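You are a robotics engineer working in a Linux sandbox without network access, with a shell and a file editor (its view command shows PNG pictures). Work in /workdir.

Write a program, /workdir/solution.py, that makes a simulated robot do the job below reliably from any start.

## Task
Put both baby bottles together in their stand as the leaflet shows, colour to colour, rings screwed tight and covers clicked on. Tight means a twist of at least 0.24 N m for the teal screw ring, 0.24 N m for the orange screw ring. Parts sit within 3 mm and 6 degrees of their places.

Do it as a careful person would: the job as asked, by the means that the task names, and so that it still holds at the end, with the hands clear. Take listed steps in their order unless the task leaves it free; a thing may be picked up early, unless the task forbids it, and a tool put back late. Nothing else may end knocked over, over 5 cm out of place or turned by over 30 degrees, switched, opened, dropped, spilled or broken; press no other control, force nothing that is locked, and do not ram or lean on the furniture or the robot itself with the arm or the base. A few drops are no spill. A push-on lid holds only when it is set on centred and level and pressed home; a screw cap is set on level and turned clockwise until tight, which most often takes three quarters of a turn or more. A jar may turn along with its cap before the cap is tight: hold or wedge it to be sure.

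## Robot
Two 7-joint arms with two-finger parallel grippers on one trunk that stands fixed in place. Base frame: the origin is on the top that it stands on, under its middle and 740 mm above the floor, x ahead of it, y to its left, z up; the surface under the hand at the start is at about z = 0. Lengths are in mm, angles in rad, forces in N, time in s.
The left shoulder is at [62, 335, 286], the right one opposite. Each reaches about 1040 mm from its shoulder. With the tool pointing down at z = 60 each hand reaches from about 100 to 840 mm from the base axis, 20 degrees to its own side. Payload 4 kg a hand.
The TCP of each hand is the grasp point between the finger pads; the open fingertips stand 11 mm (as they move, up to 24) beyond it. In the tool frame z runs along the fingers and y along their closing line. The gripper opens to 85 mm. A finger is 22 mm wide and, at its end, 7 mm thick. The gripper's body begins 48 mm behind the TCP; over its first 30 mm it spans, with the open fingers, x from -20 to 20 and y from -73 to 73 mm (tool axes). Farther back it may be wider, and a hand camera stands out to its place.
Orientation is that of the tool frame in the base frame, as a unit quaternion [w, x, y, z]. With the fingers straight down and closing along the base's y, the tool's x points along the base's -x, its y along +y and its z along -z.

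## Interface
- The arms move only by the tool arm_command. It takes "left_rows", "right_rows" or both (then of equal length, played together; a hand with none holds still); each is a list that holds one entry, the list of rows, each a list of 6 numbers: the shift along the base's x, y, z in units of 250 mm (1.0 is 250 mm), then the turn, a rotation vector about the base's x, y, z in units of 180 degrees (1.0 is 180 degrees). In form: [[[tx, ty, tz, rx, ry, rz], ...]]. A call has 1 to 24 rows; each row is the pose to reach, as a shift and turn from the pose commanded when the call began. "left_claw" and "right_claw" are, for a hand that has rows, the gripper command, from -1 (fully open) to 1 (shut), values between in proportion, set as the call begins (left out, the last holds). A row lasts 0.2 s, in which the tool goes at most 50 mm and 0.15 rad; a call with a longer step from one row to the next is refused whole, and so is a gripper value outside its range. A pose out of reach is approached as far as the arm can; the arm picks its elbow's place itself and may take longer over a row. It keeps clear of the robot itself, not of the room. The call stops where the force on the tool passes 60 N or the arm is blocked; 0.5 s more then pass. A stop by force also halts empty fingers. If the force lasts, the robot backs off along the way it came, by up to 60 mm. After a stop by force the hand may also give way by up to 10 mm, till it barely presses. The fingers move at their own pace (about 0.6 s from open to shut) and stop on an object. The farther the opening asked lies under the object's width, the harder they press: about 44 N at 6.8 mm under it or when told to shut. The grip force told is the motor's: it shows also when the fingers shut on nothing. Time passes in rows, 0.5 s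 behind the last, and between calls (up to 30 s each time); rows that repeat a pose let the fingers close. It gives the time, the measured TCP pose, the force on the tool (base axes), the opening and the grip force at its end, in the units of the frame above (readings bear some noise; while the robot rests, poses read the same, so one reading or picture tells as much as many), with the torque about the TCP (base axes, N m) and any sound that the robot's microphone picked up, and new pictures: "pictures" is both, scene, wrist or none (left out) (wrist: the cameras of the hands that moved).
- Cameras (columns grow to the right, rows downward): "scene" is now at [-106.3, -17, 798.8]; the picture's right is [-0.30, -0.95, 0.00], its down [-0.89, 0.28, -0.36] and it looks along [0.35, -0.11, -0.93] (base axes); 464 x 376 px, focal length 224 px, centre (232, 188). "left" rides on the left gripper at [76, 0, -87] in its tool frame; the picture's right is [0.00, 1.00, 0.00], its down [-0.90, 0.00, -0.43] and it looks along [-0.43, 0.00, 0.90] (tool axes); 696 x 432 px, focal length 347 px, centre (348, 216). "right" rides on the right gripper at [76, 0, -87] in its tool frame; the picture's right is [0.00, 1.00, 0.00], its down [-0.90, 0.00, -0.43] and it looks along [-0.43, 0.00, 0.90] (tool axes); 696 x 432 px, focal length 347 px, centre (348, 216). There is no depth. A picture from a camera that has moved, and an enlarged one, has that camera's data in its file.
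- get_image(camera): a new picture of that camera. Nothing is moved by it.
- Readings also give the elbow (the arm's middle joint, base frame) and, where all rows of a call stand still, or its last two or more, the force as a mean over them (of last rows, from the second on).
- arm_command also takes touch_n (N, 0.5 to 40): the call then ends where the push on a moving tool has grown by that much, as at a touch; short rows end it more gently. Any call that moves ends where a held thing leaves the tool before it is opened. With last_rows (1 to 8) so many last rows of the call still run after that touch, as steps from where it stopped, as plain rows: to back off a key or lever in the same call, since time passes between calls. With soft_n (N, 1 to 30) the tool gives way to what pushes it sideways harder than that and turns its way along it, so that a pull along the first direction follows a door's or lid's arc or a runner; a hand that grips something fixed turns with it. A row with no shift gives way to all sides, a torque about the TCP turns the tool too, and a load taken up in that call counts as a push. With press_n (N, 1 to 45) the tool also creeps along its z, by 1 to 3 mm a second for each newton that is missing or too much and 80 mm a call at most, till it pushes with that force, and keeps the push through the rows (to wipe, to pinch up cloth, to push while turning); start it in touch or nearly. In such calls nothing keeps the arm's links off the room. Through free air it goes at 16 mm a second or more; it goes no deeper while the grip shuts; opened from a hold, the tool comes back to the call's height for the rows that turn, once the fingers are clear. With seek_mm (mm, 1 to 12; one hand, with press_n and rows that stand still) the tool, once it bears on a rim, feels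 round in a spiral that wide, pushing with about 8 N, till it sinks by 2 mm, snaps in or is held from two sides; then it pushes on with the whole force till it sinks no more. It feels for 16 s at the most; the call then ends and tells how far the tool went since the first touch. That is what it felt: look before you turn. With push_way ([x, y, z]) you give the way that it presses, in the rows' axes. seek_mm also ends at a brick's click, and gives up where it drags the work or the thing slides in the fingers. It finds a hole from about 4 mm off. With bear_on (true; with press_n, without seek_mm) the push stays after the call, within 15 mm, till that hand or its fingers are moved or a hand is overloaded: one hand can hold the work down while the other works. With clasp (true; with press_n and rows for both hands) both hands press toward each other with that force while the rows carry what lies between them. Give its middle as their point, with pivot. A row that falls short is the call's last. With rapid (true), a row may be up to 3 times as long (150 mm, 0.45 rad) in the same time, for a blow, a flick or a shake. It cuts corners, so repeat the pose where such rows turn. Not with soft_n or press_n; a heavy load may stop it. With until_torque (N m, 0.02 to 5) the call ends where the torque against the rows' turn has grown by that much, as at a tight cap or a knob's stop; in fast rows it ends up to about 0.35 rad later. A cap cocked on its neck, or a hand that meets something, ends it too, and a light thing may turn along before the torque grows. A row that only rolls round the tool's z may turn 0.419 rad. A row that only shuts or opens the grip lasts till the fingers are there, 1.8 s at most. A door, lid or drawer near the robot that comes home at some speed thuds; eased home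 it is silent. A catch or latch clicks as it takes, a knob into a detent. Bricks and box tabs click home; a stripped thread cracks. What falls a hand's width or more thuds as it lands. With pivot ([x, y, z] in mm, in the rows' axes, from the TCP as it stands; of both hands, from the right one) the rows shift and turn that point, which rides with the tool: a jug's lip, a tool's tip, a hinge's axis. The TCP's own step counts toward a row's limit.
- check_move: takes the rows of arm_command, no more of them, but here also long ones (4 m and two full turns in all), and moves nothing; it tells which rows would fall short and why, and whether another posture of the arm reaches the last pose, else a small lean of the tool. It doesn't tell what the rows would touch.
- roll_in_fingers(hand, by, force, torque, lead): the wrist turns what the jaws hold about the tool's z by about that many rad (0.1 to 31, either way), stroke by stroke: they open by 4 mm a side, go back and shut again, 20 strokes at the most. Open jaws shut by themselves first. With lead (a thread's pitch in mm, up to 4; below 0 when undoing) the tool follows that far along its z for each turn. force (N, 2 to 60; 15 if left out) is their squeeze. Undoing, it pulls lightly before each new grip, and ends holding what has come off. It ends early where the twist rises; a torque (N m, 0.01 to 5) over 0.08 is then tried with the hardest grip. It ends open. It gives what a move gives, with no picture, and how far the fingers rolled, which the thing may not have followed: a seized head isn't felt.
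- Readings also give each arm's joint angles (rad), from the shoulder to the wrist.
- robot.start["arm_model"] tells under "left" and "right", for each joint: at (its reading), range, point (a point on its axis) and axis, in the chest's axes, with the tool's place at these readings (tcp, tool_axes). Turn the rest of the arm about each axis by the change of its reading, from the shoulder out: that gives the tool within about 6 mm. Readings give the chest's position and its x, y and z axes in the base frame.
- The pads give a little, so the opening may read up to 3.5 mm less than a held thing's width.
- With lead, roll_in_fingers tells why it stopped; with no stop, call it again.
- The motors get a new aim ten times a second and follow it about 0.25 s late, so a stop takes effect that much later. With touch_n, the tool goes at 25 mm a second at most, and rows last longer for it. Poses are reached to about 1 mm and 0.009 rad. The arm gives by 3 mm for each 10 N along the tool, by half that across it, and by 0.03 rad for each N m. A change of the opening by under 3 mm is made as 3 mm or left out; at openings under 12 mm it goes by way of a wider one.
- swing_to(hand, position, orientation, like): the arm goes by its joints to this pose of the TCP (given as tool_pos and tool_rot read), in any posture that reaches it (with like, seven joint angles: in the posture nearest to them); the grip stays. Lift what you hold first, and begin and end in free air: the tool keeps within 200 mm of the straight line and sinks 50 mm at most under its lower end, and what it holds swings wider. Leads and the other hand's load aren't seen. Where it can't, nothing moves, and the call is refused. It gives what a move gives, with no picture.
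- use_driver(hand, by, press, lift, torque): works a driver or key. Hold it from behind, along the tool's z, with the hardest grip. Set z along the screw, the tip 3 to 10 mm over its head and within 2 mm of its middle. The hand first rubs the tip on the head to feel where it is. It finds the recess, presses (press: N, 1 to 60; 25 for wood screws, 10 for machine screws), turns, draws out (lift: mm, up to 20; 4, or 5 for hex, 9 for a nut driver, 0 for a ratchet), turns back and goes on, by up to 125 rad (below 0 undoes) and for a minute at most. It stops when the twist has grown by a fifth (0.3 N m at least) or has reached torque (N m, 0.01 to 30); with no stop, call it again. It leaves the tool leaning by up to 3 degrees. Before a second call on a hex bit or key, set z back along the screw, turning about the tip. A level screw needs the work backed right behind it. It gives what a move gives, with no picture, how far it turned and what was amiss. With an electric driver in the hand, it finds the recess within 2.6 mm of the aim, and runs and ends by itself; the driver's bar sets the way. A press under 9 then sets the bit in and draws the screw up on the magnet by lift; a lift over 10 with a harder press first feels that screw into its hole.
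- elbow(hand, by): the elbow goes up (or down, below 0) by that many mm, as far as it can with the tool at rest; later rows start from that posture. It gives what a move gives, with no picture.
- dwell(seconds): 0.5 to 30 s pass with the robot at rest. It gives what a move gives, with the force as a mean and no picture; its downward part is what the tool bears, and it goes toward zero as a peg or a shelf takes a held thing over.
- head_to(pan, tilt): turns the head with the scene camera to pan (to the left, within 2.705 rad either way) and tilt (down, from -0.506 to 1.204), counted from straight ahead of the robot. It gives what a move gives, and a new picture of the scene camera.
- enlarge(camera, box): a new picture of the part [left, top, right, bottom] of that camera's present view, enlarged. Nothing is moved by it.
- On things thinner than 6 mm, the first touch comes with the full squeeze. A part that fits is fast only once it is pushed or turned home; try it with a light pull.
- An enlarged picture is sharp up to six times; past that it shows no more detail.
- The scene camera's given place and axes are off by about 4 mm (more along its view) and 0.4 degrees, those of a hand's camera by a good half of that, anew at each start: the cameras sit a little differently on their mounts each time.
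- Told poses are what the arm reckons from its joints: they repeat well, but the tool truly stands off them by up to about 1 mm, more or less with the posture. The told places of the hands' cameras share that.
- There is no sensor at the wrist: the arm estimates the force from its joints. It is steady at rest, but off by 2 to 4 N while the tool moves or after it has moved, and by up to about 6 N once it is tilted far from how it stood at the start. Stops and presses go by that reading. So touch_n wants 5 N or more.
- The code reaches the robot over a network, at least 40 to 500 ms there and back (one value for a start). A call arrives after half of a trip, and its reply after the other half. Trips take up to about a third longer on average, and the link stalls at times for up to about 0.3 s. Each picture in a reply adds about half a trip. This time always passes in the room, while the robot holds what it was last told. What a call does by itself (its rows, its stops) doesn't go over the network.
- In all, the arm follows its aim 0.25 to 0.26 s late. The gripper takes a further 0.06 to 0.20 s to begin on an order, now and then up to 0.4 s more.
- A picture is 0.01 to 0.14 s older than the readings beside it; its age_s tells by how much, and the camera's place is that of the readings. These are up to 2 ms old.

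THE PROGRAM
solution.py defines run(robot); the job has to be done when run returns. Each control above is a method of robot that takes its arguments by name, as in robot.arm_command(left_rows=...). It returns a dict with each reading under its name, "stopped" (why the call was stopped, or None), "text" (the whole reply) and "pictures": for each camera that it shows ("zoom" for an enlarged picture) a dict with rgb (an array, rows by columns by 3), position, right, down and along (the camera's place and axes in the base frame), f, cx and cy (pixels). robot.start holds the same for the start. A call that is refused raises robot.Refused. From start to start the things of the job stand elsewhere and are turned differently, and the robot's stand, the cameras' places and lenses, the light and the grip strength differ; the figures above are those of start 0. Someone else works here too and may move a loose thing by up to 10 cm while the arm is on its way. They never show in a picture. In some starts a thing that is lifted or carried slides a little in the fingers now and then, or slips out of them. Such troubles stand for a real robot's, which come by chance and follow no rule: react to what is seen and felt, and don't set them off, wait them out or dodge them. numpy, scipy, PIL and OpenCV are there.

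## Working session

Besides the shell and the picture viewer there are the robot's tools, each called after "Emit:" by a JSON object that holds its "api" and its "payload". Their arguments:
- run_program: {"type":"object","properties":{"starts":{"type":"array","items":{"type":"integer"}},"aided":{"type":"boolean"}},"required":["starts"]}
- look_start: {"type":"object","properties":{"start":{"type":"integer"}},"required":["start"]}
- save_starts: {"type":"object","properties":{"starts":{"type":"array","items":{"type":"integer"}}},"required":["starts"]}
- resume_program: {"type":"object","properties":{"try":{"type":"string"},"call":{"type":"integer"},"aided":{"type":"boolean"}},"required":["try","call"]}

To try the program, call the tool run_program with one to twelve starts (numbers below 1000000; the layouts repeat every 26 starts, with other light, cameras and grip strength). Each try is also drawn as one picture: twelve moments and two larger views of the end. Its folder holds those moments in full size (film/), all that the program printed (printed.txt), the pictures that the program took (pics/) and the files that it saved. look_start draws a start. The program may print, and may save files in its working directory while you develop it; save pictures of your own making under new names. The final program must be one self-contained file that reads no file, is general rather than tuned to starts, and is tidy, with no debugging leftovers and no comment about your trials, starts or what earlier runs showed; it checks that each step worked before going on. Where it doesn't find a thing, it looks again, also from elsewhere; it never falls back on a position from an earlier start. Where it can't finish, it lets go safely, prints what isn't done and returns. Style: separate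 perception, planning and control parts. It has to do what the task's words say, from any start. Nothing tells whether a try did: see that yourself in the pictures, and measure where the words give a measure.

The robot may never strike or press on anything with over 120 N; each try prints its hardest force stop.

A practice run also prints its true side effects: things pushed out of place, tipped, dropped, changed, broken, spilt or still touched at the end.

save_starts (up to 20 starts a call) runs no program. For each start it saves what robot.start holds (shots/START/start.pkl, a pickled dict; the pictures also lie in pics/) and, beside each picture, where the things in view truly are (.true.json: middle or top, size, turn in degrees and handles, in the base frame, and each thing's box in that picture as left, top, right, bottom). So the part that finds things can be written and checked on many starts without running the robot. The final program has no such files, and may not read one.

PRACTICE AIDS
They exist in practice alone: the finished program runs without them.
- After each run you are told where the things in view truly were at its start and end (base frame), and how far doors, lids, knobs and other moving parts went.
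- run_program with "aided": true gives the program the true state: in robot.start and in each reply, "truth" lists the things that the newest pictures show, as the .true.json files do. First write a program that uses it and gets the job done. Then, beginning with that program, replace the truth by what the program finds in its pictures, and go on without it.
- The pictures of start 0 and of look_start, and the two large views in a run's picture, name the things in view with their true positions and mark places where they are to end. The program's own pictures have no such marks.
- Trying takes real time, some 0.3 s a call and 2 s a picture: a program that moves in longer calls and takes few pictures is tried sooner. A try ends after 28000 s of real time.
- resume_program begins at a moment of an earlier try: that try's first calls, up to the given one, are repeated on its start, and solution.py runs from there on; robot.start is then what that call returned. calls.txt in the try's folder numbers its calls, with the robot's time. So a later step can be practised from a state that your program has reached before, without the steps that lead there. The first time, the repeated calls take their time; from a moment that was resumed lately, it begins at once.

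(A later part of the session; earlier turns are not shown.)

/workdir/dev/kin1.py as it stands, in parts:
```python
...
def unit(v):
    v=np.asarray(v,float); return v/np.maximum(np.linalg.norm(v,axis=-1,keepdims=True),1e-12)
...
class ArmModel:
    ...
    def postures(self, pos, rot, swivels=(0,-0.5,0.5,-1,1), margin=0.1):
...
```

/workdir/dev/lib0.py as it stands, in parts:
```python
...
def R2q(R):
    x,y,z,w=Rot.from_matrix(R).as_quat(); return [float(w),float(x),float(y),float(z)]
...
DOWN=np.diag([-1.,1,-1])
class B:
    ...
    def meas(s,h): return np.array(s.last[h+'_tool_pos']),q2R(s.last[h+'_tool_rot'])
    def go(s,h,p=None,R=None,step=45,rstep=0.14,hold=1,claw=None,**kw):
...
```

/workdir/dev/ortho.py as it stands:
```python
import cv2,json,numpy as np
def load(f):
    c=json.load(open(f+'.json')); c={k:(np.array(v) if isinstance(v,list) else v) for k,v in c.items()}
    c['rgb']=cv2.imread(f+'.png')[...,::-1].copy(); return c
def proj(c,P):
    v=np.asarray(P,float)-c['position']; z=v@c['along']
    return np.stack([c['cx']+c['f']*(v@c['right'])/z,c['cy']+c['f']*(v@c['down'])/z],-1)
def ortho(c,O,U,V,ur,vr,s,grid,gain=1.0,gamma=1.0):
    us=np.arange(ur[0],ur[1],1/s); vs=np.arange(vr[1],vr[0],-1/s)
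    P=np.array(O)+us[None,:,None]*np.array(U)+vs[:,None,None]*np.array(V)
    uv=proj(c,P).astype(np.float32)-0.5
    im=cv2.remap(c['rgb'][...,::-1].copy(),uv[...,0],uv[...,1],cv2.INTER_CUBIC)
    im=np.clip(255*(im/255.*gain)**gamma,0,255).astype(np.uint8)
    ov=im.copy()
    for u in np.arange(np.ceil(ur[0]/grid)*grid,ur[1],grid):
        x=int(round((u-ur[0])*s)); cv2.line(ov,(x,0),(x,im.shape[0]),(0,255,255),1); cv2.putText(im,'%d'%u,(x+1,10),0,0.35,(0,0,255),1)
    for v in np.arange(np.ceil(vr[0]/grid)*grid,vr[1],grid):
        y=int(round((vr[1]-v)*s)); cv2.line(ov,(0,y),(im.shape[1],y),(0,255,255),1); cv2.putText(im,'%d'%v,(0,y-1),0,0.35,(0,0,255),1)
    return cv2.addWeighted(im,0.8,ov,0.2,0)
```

View /workdir/view/a.png

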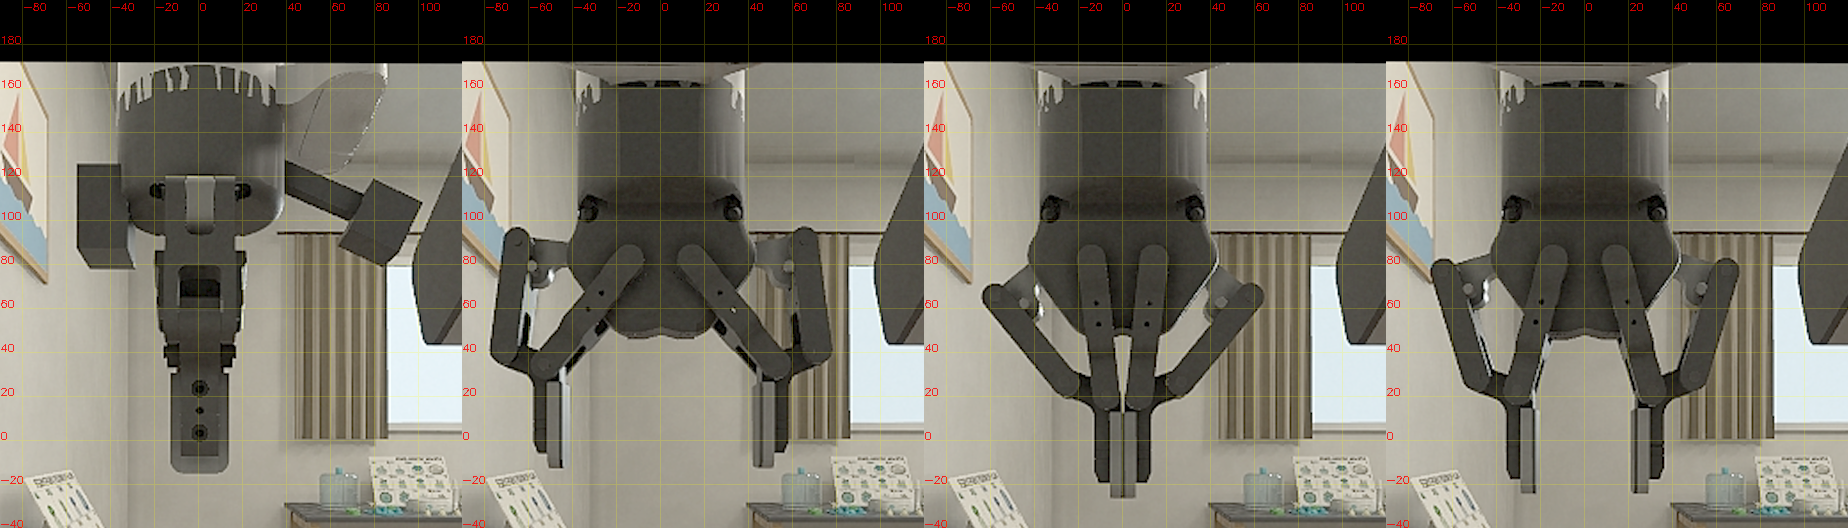

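View /workdir/view/b.png

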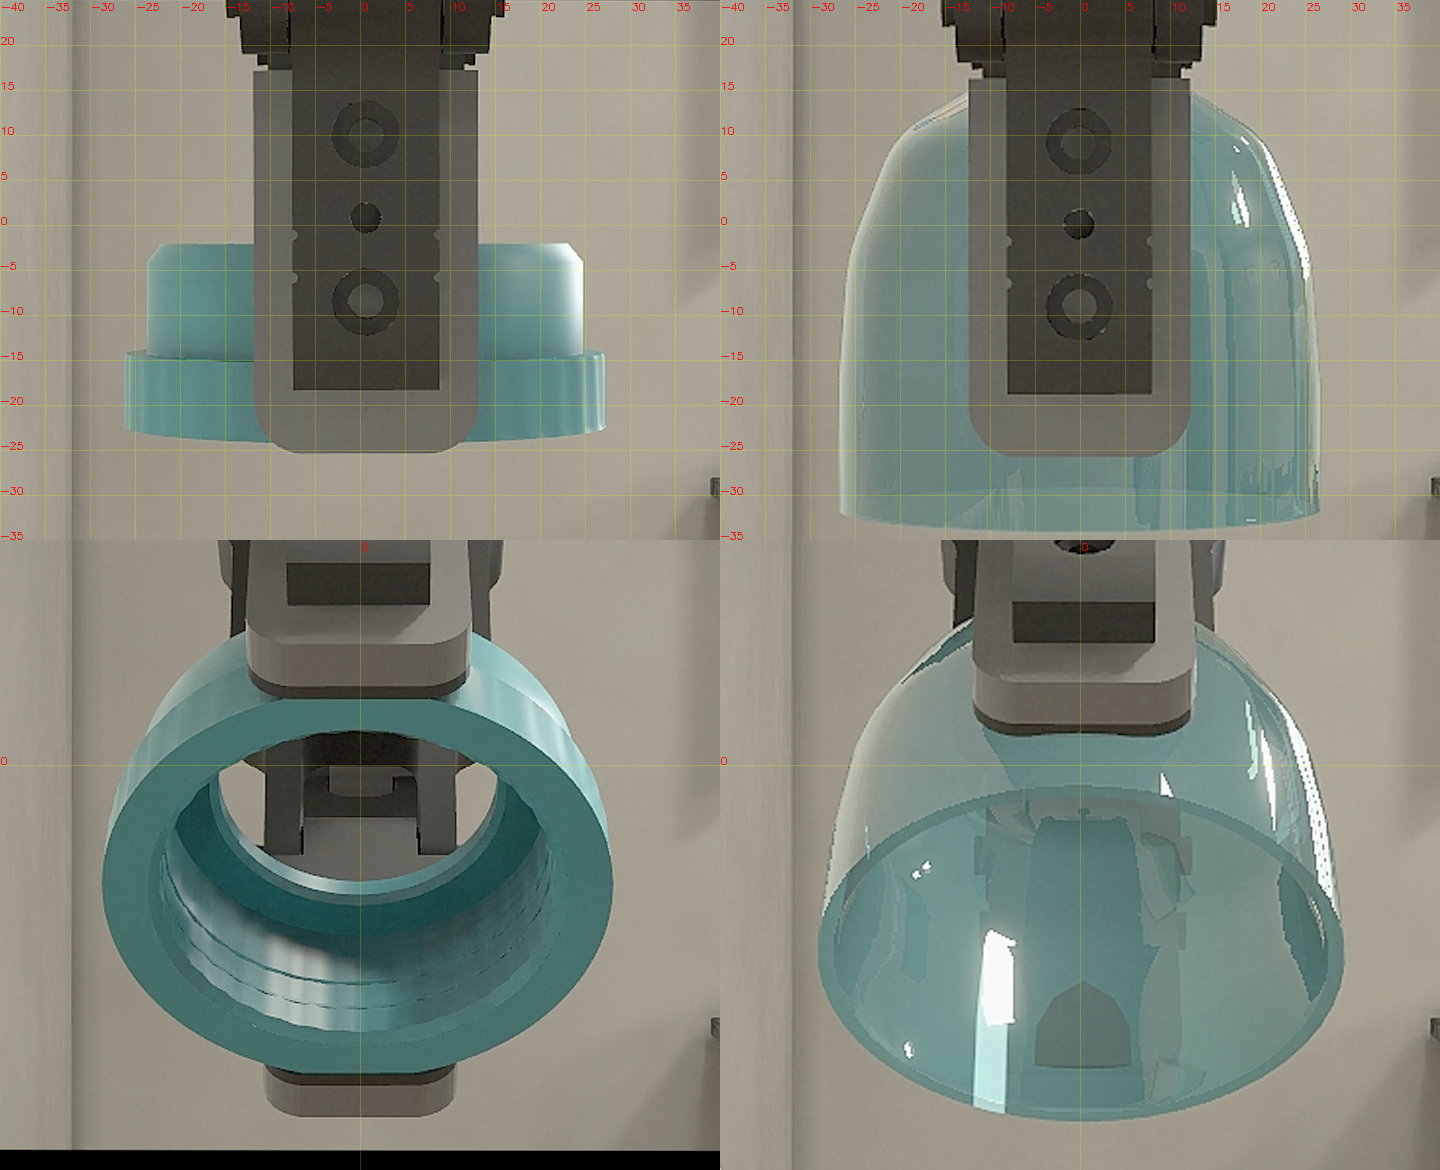

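View /workdir/view/c.png

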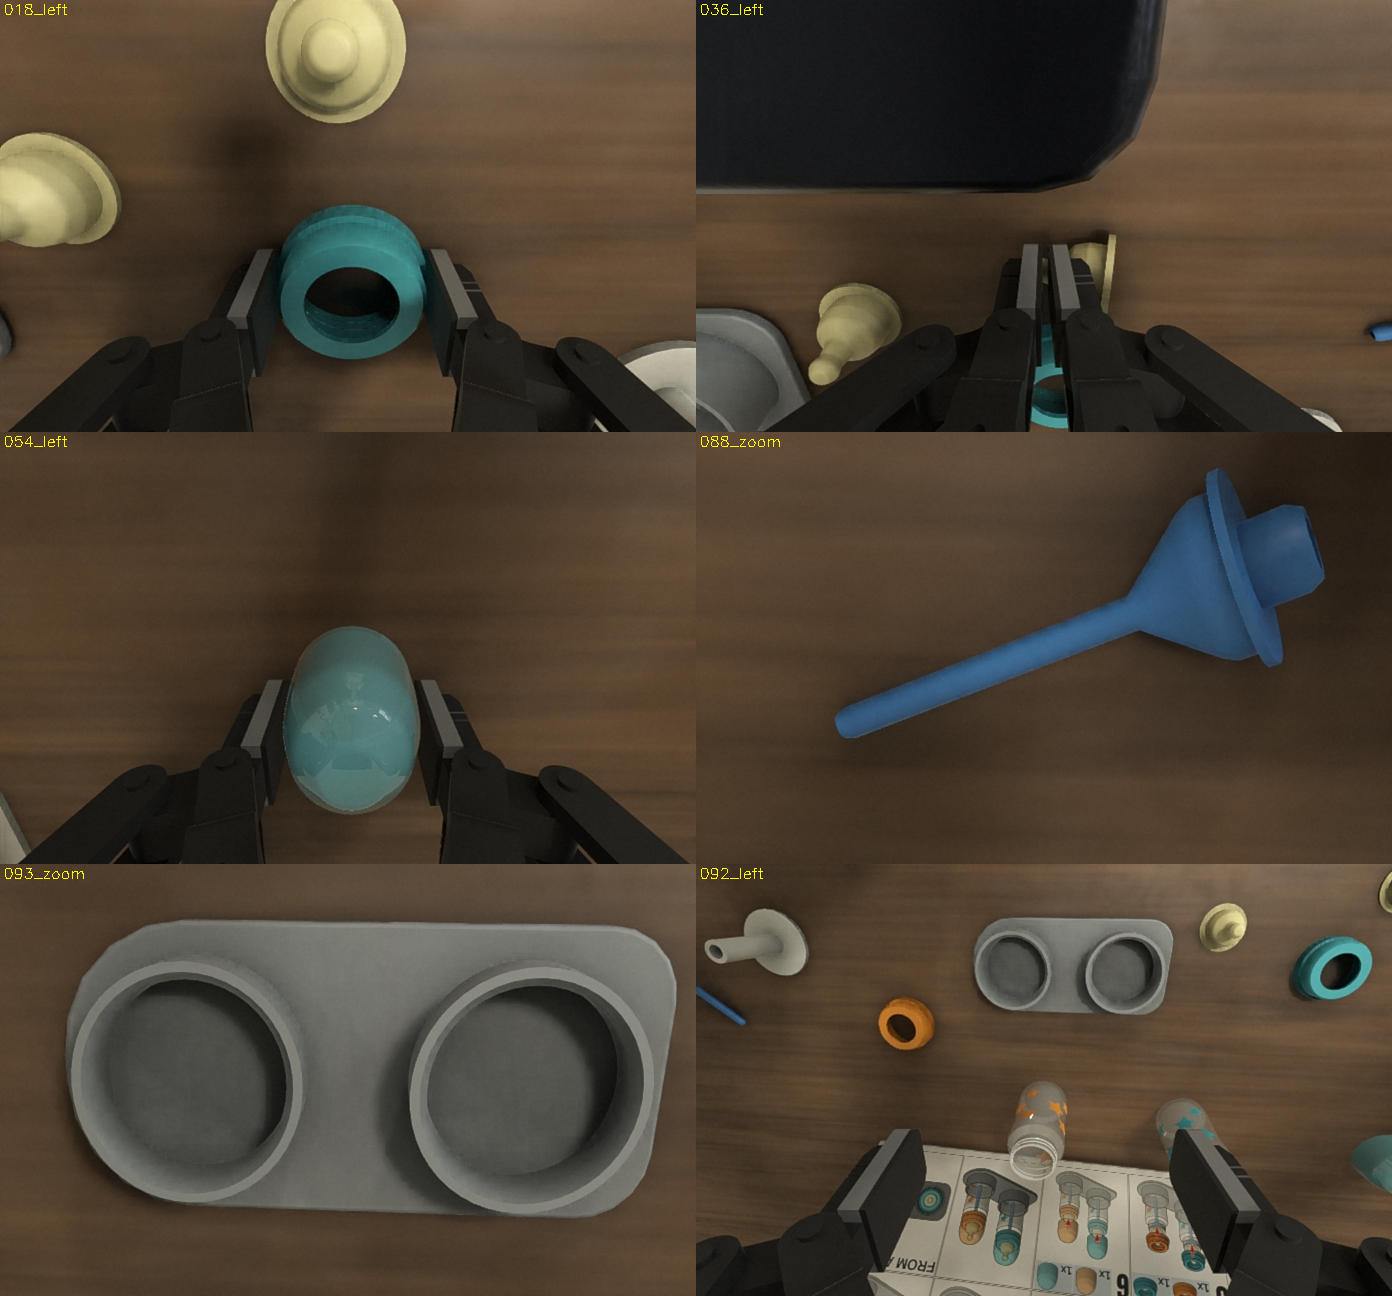

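```bash
cd /workdir
python3 - <<'E'
import sys; sys.path.insert(0,'/workdir/dev')
from ortho import *
P='/workdir/runs/006_start0/pics/'
a=ortho(load(P+'093_zoom'),[215,-200,34],[0,-1,0],[1,0,0],(-100,100),(-50,50),4.5,10,1,0.7)
b=ortho(load(P+'093_zoom'),[215,-200,6],[0,-1,0],[1,0,0],(-100,100),(-50,50),4.5,10,1,0.7)
t=np.radians(115); ax=np.array([np.cos(t)*np.cos(0.175),np.sin(t)*np.cos(0.175),np.sin(0.175)])
c=ortho(load(P+'088_zoom'),[166,222,12],ax,[-np.sin(t),np.cos(t),0],(-60,60),(-28,28),15,5,1,0.7)
cv2.imwrite('/workdir/view/a.png',np.vstack([np.hstack([a,b]),c]))
def back(c,u,v,z):
    d=c['along']+c['right']*(u-c['cx'])/c['f']+c['down']*(v-c['cy'])/c['f']; return c['position']+d*(z-c['position'][2])/d[2]
c=load('/workdir/runs/004_start0/pics/023_left'); print(back(c,226,70,0),back(c,358,70,0),back(c,290,77,0))
E
```

```text
[ 74.11292793 -60.05495889   0.        ] [74.51428468 29.80242273  0.        ] [ 78.73986724 -16.83797853   0.        ]
```

View /workdir/view/a.png

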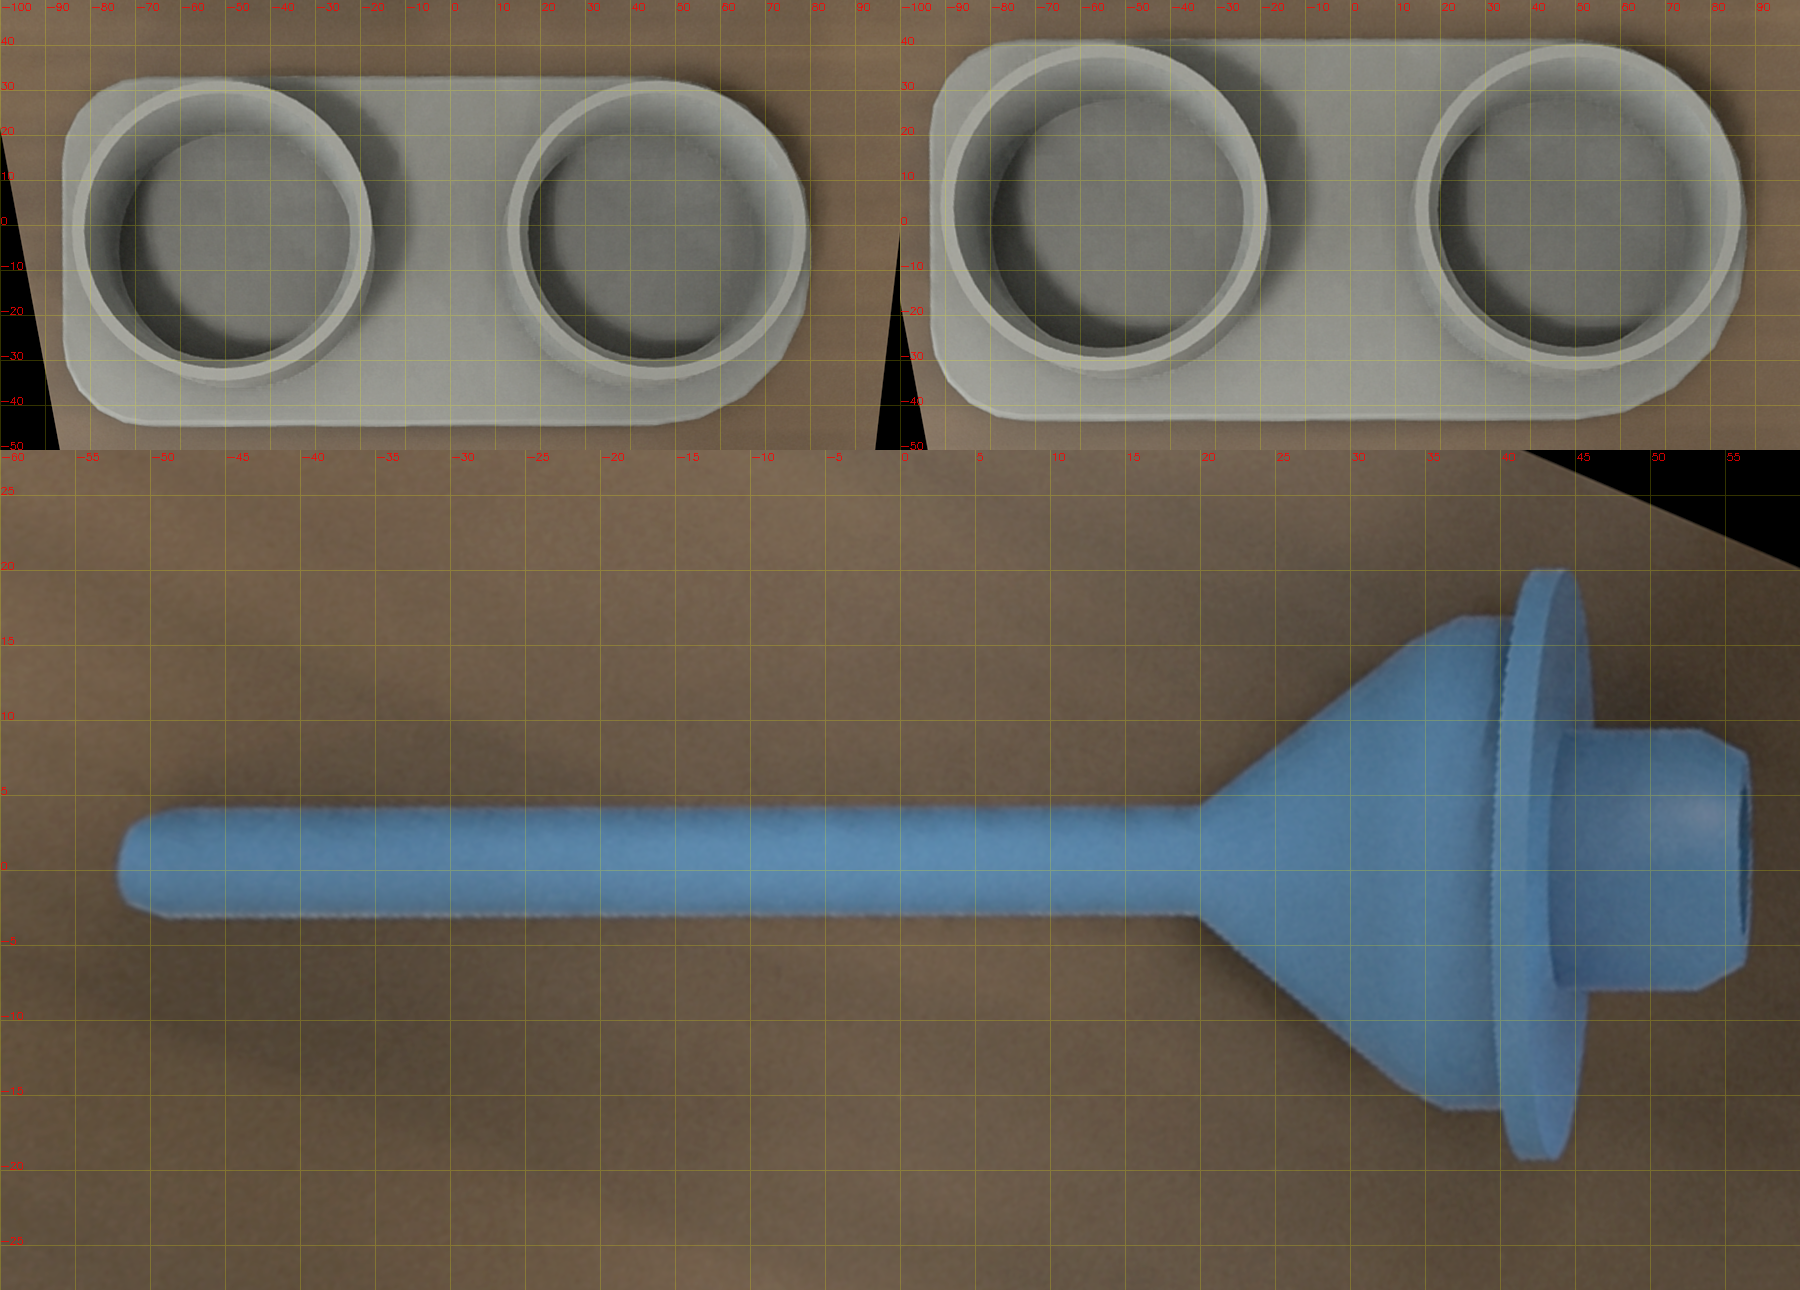

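View /workdir/runs/006_start0/film.png

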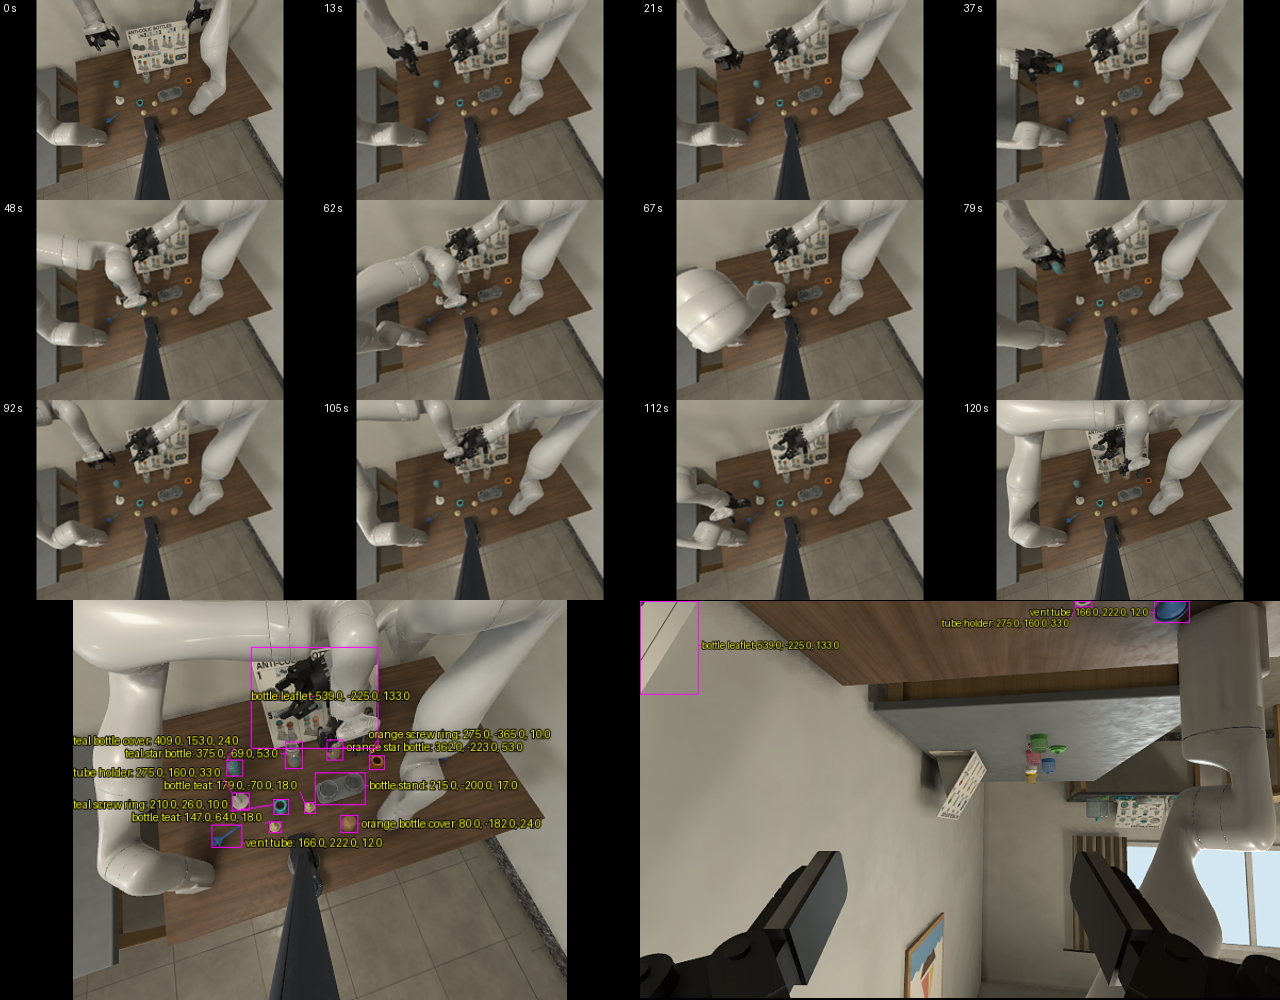

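```bash
cd /workdir
cat > dev/common.py <<'E'
CAM=np.array([76,0,-87.]); CA=np.array([[0,1,0],[-0.9017,0,-0.4323],[-0.4323,0,0.9017]]).T
def campose(pos,target,up):
    pos=np.array(pos,float)
    a=np.array(target,float)-pos; a/=np.linalg.norm(a)
    r=np.cross(a,up); r/=np.linalg.norm(r); d=np.cross(a,r)
    R=np.c_[r,d,a]@CA.T
    R=Rot.from_matrix(R).as_matrix()
    return np.array(pos)-R@CAM,R
class BB(B):
    def swing(b,h,p,R,**kw):
        robot=b.r; t=b.last['clock']
        A=ArmModel(robot.start['arm_model'][h],[0,0,285.8]) if 'arm_model' in robot.start else MODELS[h]
        _,q=A.postures(p,R,**kw); q0=np.array(b.last[h+'_joint angles']); q=q[np.argmin(np.abs(q-q0).sum(1))]
        b.last=robot.swing_to(hand=h,position=list(map(float,p)),orientation=R2q(R),like=list(map(float,q))); b.cmd[h]=(np.array(p,float),R)
        print('swing %.1fs'%(b.last['clock']-t),b.last['stopped'],q0,q.round(2),b.last[h+'_joint angles'])
    def zoom(b,c,P,half):
        robot=b.r
        if c=='scene': pic=robot.start['pictures']['scene'] if 'scene' in robot.start['pictures'] else robot.get_image(camera=c)['pictures'][c]; asp=1.234
        else:
            p,R=b.meas(c); A=R@CA; pic=dict(position=p+R@CAM,right=A[:,0],down=A[:,1],along=A[:,2],f=347,cx=348,cy=216); asp=1.6
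        v=np.array(P)-pic['position']; z=v@pic['along']
        u=pic['cx']+pic['f']*(v@pic['right'])/z; w=pic['cy']+pic['f']*(v@pic['down'])/z
        h=half*pic['f']/z
        return robot.enlarge(camera=c,box=[max(0,int(u-h*asp)),max(0,int(w-h)),min(int(2*pic['cx']),int(u+h*asp)),min(int(2*pic['cy']),int(w+h))])
    def show(b,h,tag):
        r=b.last; print(tag,'t',r['clock'],'p',r[h+'_tool_pos'],'w',r[h+'_width'],'g',r[h+'_grip_force'],'F',r[h+'_ft_force'],'T',r[h+'_torque'],r['stopped'],{k:v for k,v in r.items() if not k.startswith(('left','right','chest','head','truth','pictures','text','clock','stopped'))})
E
cat > dev/body.py <<'E'
def run(robot):
    b=BB(robot); h='left'
    b.go('right',[420,-480,380])
    b.go(h,[330,120,300])
    p,R=campose([200,200,260],[0,0,200],[0,0,-1]); b.swing(h,p,R); robot.get_image(camera=h)
    p,R=campose([-20,230,400],[-50,0,400],[0,0,-1]); 
    p,R=campose([300,80,200],[179,-70,160],[0,0,-1]); b.swing(h,p,R); robot.get_image(camera=h)
    p,R=campose([290,70,60],[179,-70,20],[0,0,-1]); b.go(h,p,R); b.zoom(h,[179,-70,18],30); robot.get_image(camera=h)
    b.go(h,p+[0,0,150])
    p,R=campose([340,150,250],[375,-69,210],[0,0,-1]); b.swing(h,p,R); robot.get_image(camera=h)
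    p,R=campose([340,150,100],[375,-69,70],[0,0,-1]); b.go(h,p,R); b.zoom(h,[375,-69,53],65); b.zoom(h,[375,-69,92],25); robot.get_image(camera=h)
    b.go(h,p+[0,0,200])
    p,R=campose([480,200,420],[0,-100,400],[0,0,-1]); b.swing(h,p,R); robot.get_image(camera=h)
E
cat dev/lib0.py dev/kin1.py dev/common.py dev/body.py > solution.py
```

```text
(no output)
```

Emit:
{"api": "run_program", "payload": {"starts": [0], "aided": true}}

```text
start 0: the program crashed; ended at 25 s after 17 calls; force stops 0; side effects: none; picture: runs/007_start0/film.png
truly, at the start (base frame, mm): bottle stand middle [215.0, -200.0, 17.0], turned -90.0 degrees; teal star bottle middle [375.0, -69.0, 53.0], turned -165.0 degrees; vent tube middle [166.0, 222.0, 12.0], turned -155.0 degrees; bottle teat middle [138.0, 22.0, 18.0], turned 102.0 degrees; orange star bottle middle [362.0, -223.0, 53.0], turned 35.0 degrees; bottle teat middle [179.0, -70.0, 18.0], turned 166.0 degrees; teal screw ring middle [211.0, 26.0, 10.0], turned -94.0 degrees; teal bottle cover middle [409.0, 153.0, 24.0], turned 97.0 degrees; orange screw ring middle [275.0, -365.0, 10.0], turned -11.0 degrees; orange bottle cover middle [80.0, -182.0, 24.0], turned 133.0 degrees; bottle leaflet middle [539.0, -225.0, 133.0], turned -93.0 degrees; tube holder middle [275.0, 160.0, 33.0], turned 180.0 degrees
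truly, at the end (base frame, mm): bottle stand middle [215.0, -200.0, 17.0], turned -90.0 degrees; teal star bottle middle [375.0, -69.0, 53.0], turned -165.0 degrees; vent tube middle [166.0, 222.0, 12.0], turned -155.0 degrees; bottle teat middle [138.0, 22.0, 18.0], turned 102.0 degrees; orange star bottle middle [362.0, -223.0, 53.0], turned 35.0 degrees; vent tube middle [241.0, -585.0, 12.0], turned -38.0 degrees; bottle teat middle [179.0, -70.0, 18.0], turned 166.0 degrees; teal screw ring middle [211.0, 26.0, 10.0], turned -94.0 degrees; teal bottle cover middle [409.0, 153.0, 24.0], turned 97.0 degrees; orange screw ring middle [275.0, -365.0, 10.0], turned -11.0 degrees; orange bottle cover middle [80.0, -182.0, 24.0], turned 133.0 degrees; tube holder middle [275.0, 160.0, 33.0], turned 180.0 degrees; bottle leaflet middle [539.0, -225.0, 133.0], turned -93.0 degrees; tube holder middle [199.0, -485.0, 33.0], turned -168.0 degrees
swing 9.3s None [ 0.264  0.122 -0.442  1.766  0.056  1.264  2.421] [ 0.16  0.1   0.    2.38 -0.71  1.37 -0.53] [0.133, 0.099, -0.033, 2.379, -0.71, 1.368, -0.534]
swing 2.0s None [ 0.133  0.099 -0.033  2.379 -0.71   1.368 -0.534] [ 0.43  0.46  0.    2.12 -1.01  1.15 -0.6 ] [0.417, 0.468, -0.019, 2.117, -0.998, 1.143, -0.609]
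swing 2.1s None [ 0.431  0.429 -0.054  2.128 -1.011  1.107 -0.653] [ 0.17  0.19  0.    2.33 -1.41  0.89 -0.78] [0.169, 0.194, 0.0, 2.334, -1.412, 0.89, -0.777]
Traceback (most recent call last):
  File "solution.py", line 144, in run
    p,R=campose([480,200,420],[0,-100,400],[0,0,-1]); b.swing(h,p,R); robot.get_image(camera=h)
                                                      ~~~~~~~^^^^^^^
  File "solution.py", line 118, in swing
    _,q=A.postures(p,R,**kw); q0=np.array(b.last[h+'_joint angles']); q=q[np.argmin(np.abs(q-q0).sum(1))]
                                                                          ~~~~~~~~~^^^^^^^^^^^^^^^^^^^^^
ValueError: attempt to get argmin of an empty sequence
```

```bash
cd /workdir; P=runs/007_start0/pics; ls $P/*.png | xargs -n1 basename | tr '\n' ' '; python3 - <<'E'
import sys,glob; sys.path.insert(0,'/workdir/dev')
from ortho import *
P='/workdir/runs/007_start0/pics/'
Z=[f[:-4] for f in sorted(glob.glob(P+'*zoom.png'))]; L=[f[:-4] for f in sorted(glob.glob(P+'*left.png'))]
def side(f,O,ur,vr,s,g):
    c=load(f); d=np.array(O)-c['position']; u=np.array([d[1],-d[0],0]); u/=np.linalg.norm(u); print(c['position'])
    return ortho(c,O,u,[0,0,1],ur,vr,s,g,1.2,0.7)
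a=side(Z[0],[179,-70,0],(-25,25),(-10,45),14,5); b=side(Z[1],[375,-69,0],(-35,35),(-10,118.3),6,10); c=side(Z[2],[375,-69,0],(-30,30),(65,120),14,5)
cv2.imwrite('/workdir/view/a.png',np.hstack([i[:768] for i in (a,b,c)]))
a=ortho(load(L[1]),[0,0,0],[-1,0,0],[0,0,1],(-120,200),(-20,400),1.6,20,1.2,0.6)
b=ortho(load(L[2]),[0,0,0],[0,1,0],[0,0,1],(-500,150),(-20,400),1.6,20,1.2,0.6)
cv2.imwrite('/workdir/view/b.png',np.hstack([a,b]))
E
```

```text
000_left.png 000_right.png 000_scene.png 005_left.png 007_left.png 009_zoom.png 010_left.png 014_left.png 016_zoom.png 017_zoom.png 018_left.png [290.3  70.2  61. ]
[339.3 150.2 101. ]
[339.2 150.2 101.1]
```

View /workdir/view/a.png

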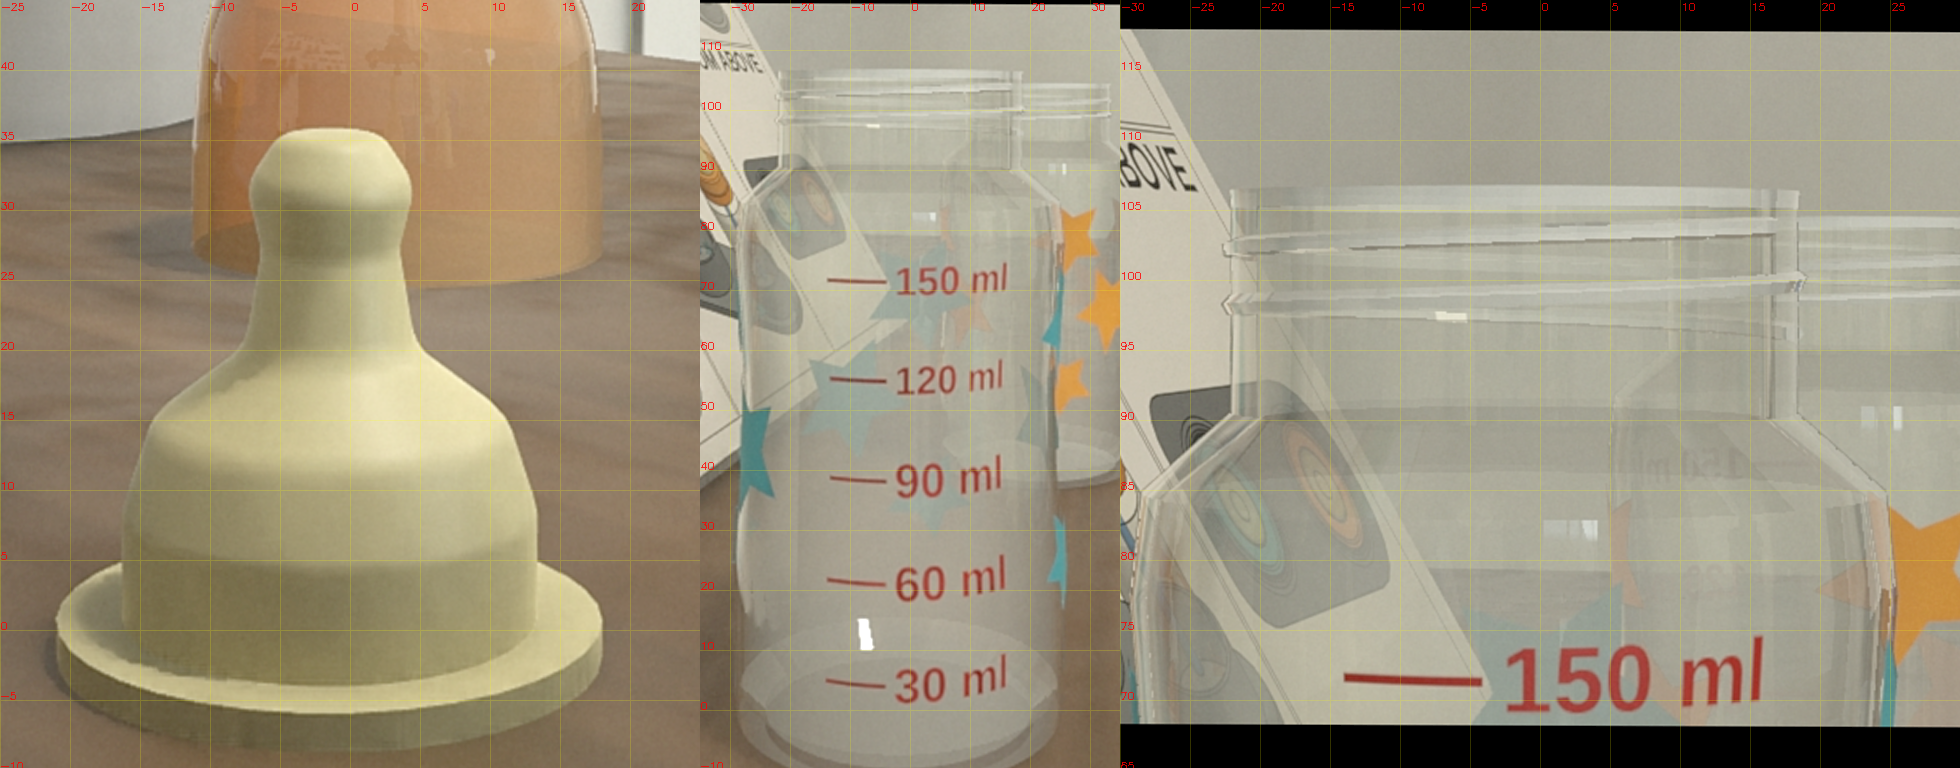

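View /workdir/view/b.png

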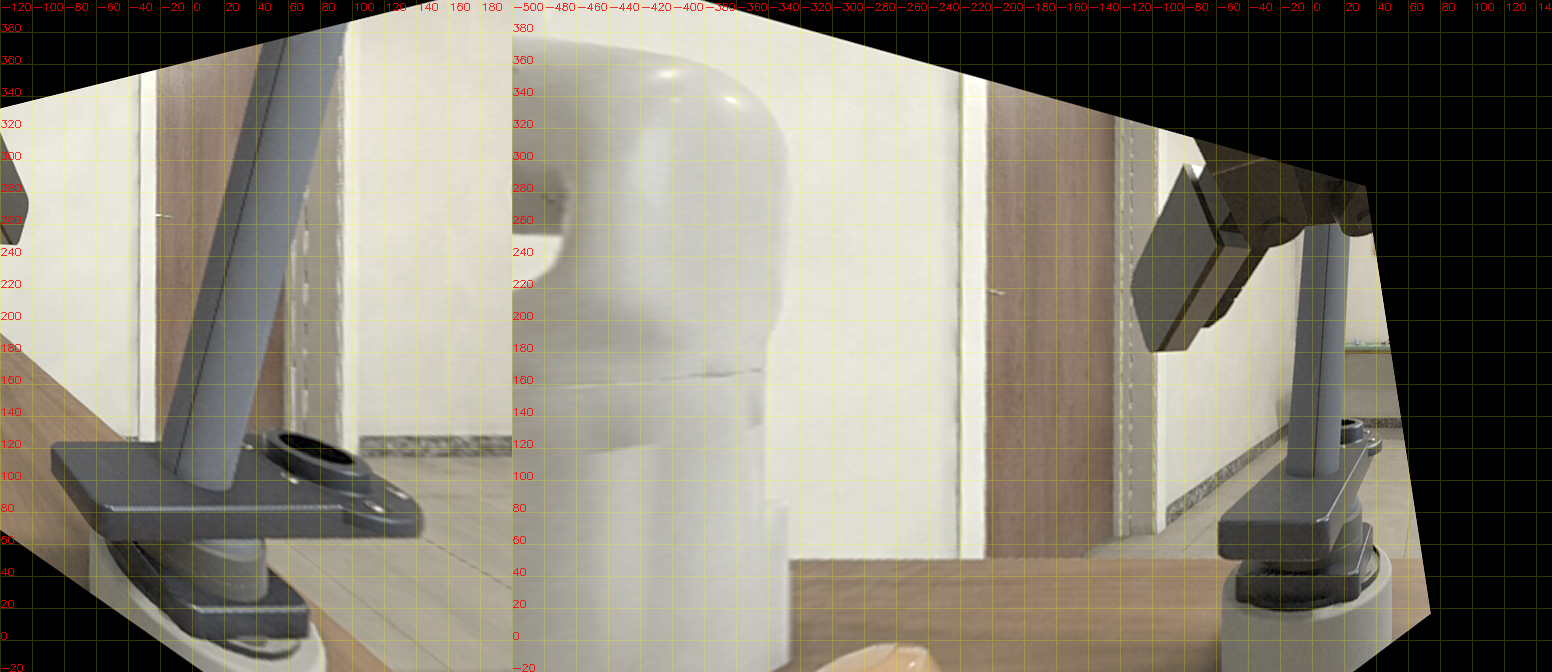

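```bash
cd /workdir
cat runs/004_start0/pics/023_left.json; echo
cat >> dev/common.py <<'E'
def tip(w): return 24.3-57.15*(1-np.sqrt(1-(w/114.3-0.1)**2))
def cl(w): return float(1-w/42.5)
def find(b,name,near):
    T=[t for t in b.last['truth'] if t['name']==name]
    return min(T,key=lambda t:np.hypot(*(np.array(t['centre'][:2])-near))) if T else None
E
cat > dev/body.py <<'E'
def run(robot):
    b=BB(robot); h='right'
    b.go('left',[446,107,400]); b.go('left',[300,400,420])
    well=np.array([633-48*np.cos(np.radians(3)),-60-48*np.sin(np.radians(3))])
    def over(xy,z,R=None,**k): return b.go(h,[xy[0],xy[1],z],R,**k)
    def pick(xy,z,w,under,R=DOWN,op=None):
        over(b.cmd[h][0],260); over(xy,260,R,claw=cl(op or min(85,w+25))); over(xy,z+30); over(xy,z,step=15,hold=2); b.show(h,'down')
        b.go(h,claw=cl(w-under),hold=5); b.show(h,'grip')
        over(xy,z+30,step=15); over(xy,260,pictures='wrist'); b.show(h,'lifted')
    def put(z,w,R=None):
        over(well,260,R); over(well,z+40); over(well,z+10,step=15,hold=2,pictures='wrist'); b.show(h,'above')
        over(well,z-6,step=2,touch_n=6,pictures='wrist'); b.show(h,'touch')
        b.go(h,claw=cl(w+14),hold=4); b.show(h,'open')
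        over(b.cmd[h][0],b.cmd[h][0][2]+60,step=15,pictures='wrist')
    pick([339,-102],113.5,41,5)
    over(well,260); over(well,160); b.show(h,'over')
    put(113.5+5,41)
    b.zoom(h,[*well,100],45)
    # vent
    t=np.radians(-48); a=np.array([np.cos(t)*np.cos(0.175),np.sin(t)*np.cos(0.175),np.sin(0.175)])
    nub=np.array([433,38,12.])+a*(99-53)
    al=np.radians(40); y=unit(np.cross(Z,a)); up=np.cross(a,y)
    zt=-a*np.cos(al)-up*np.sin(al); xt=-a*np.sin(al)+up*np.cos(al); R=np.c_[xt,np.cross(zt,xt),zt]
    g=np.array([6,0,tip(17)-5])-(R.T@-a)*(-1.5)   # nub point in the tool
    p=nub-R@g
    over(b.cmd[h][0],300); b.swing(h,p-zt*60+[0,0,120],R)
    b.go(h,p-zt*40,claw=cl(36),pictures='wrist'); b.go(h,p,step=10,hold=2,pictures='wrist'); b.show(h,'down')
    b.go(h,claw=cl(13),hold=5,pictures='wrist'); b.show(h,'grip')
    b.go(h,p+[0,0,30],step=15); b.go(h,p+[0,0,250],pictures='wrist'); b.show(h,'lifted')
    d=np.array([np.cos(0.9),np.sin(0.9),0])
    zt=d*np.sin(al)-Z*np.cos(al); xt=-d*np.cos(al)-Z*np.sin(al); R=np.c_[xt,np.cross(zt,xt),zt]
    p=np.r_[well,5+106+99-91.5]-R@g
    b.swing(h,p+[0,0,140],R); b.go(h,p+[0,0,105],pictures='both'); b.go(h,p+[0,0,25],step=20,pictures='wrist')
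    b.go(h,p+[0,0,-5],step=2,touch_n=5,pictures='wrist'); b.show(h,'touch'); print(p)
    b.go(h,claw=cl(34),hold=4); b.go(h,b.cmd[h][0]-zt*50,step=15,pictures='wrist'); b.zoom(h,[*well,105],40)
    over(b.cmd[h][0],300); b.swing(h,[493,-132,280],DOWN)
    pick([493,-132],tip(28)+3.7,29.6,3)
    put(tip(28)+3.7+5+108.5,30)
    b.zoom(h,[*well,115],40)
    pick([606,-221],tip(53)+1.5,53,5)
    over(well,260); over(well,180); over(well,150,step=10,hold=2,pictures='wrist'); b.show(h,'above')
    print(b.last['text'])
    over(well,110,step=2,touch_n=6,pictures='wrist'); b.show(h,'touch')
    b.zoom('scene',[*well,100],90)
E
cat dev/lib0.py dev/kin1.py dev/common.py dev/body.py > solution.py
```

```text
{"position": [62.3, 22.7, 256.1], "right": [0.0044, 1.0, 0.0014], "down": [0.9023, -0.0046, 0.4312], "along": [0.4312, -0.0007, -0.9023], "f": 347.0, "cx": 348.0, "cy": 216.0, "age_s": 0.122}
```

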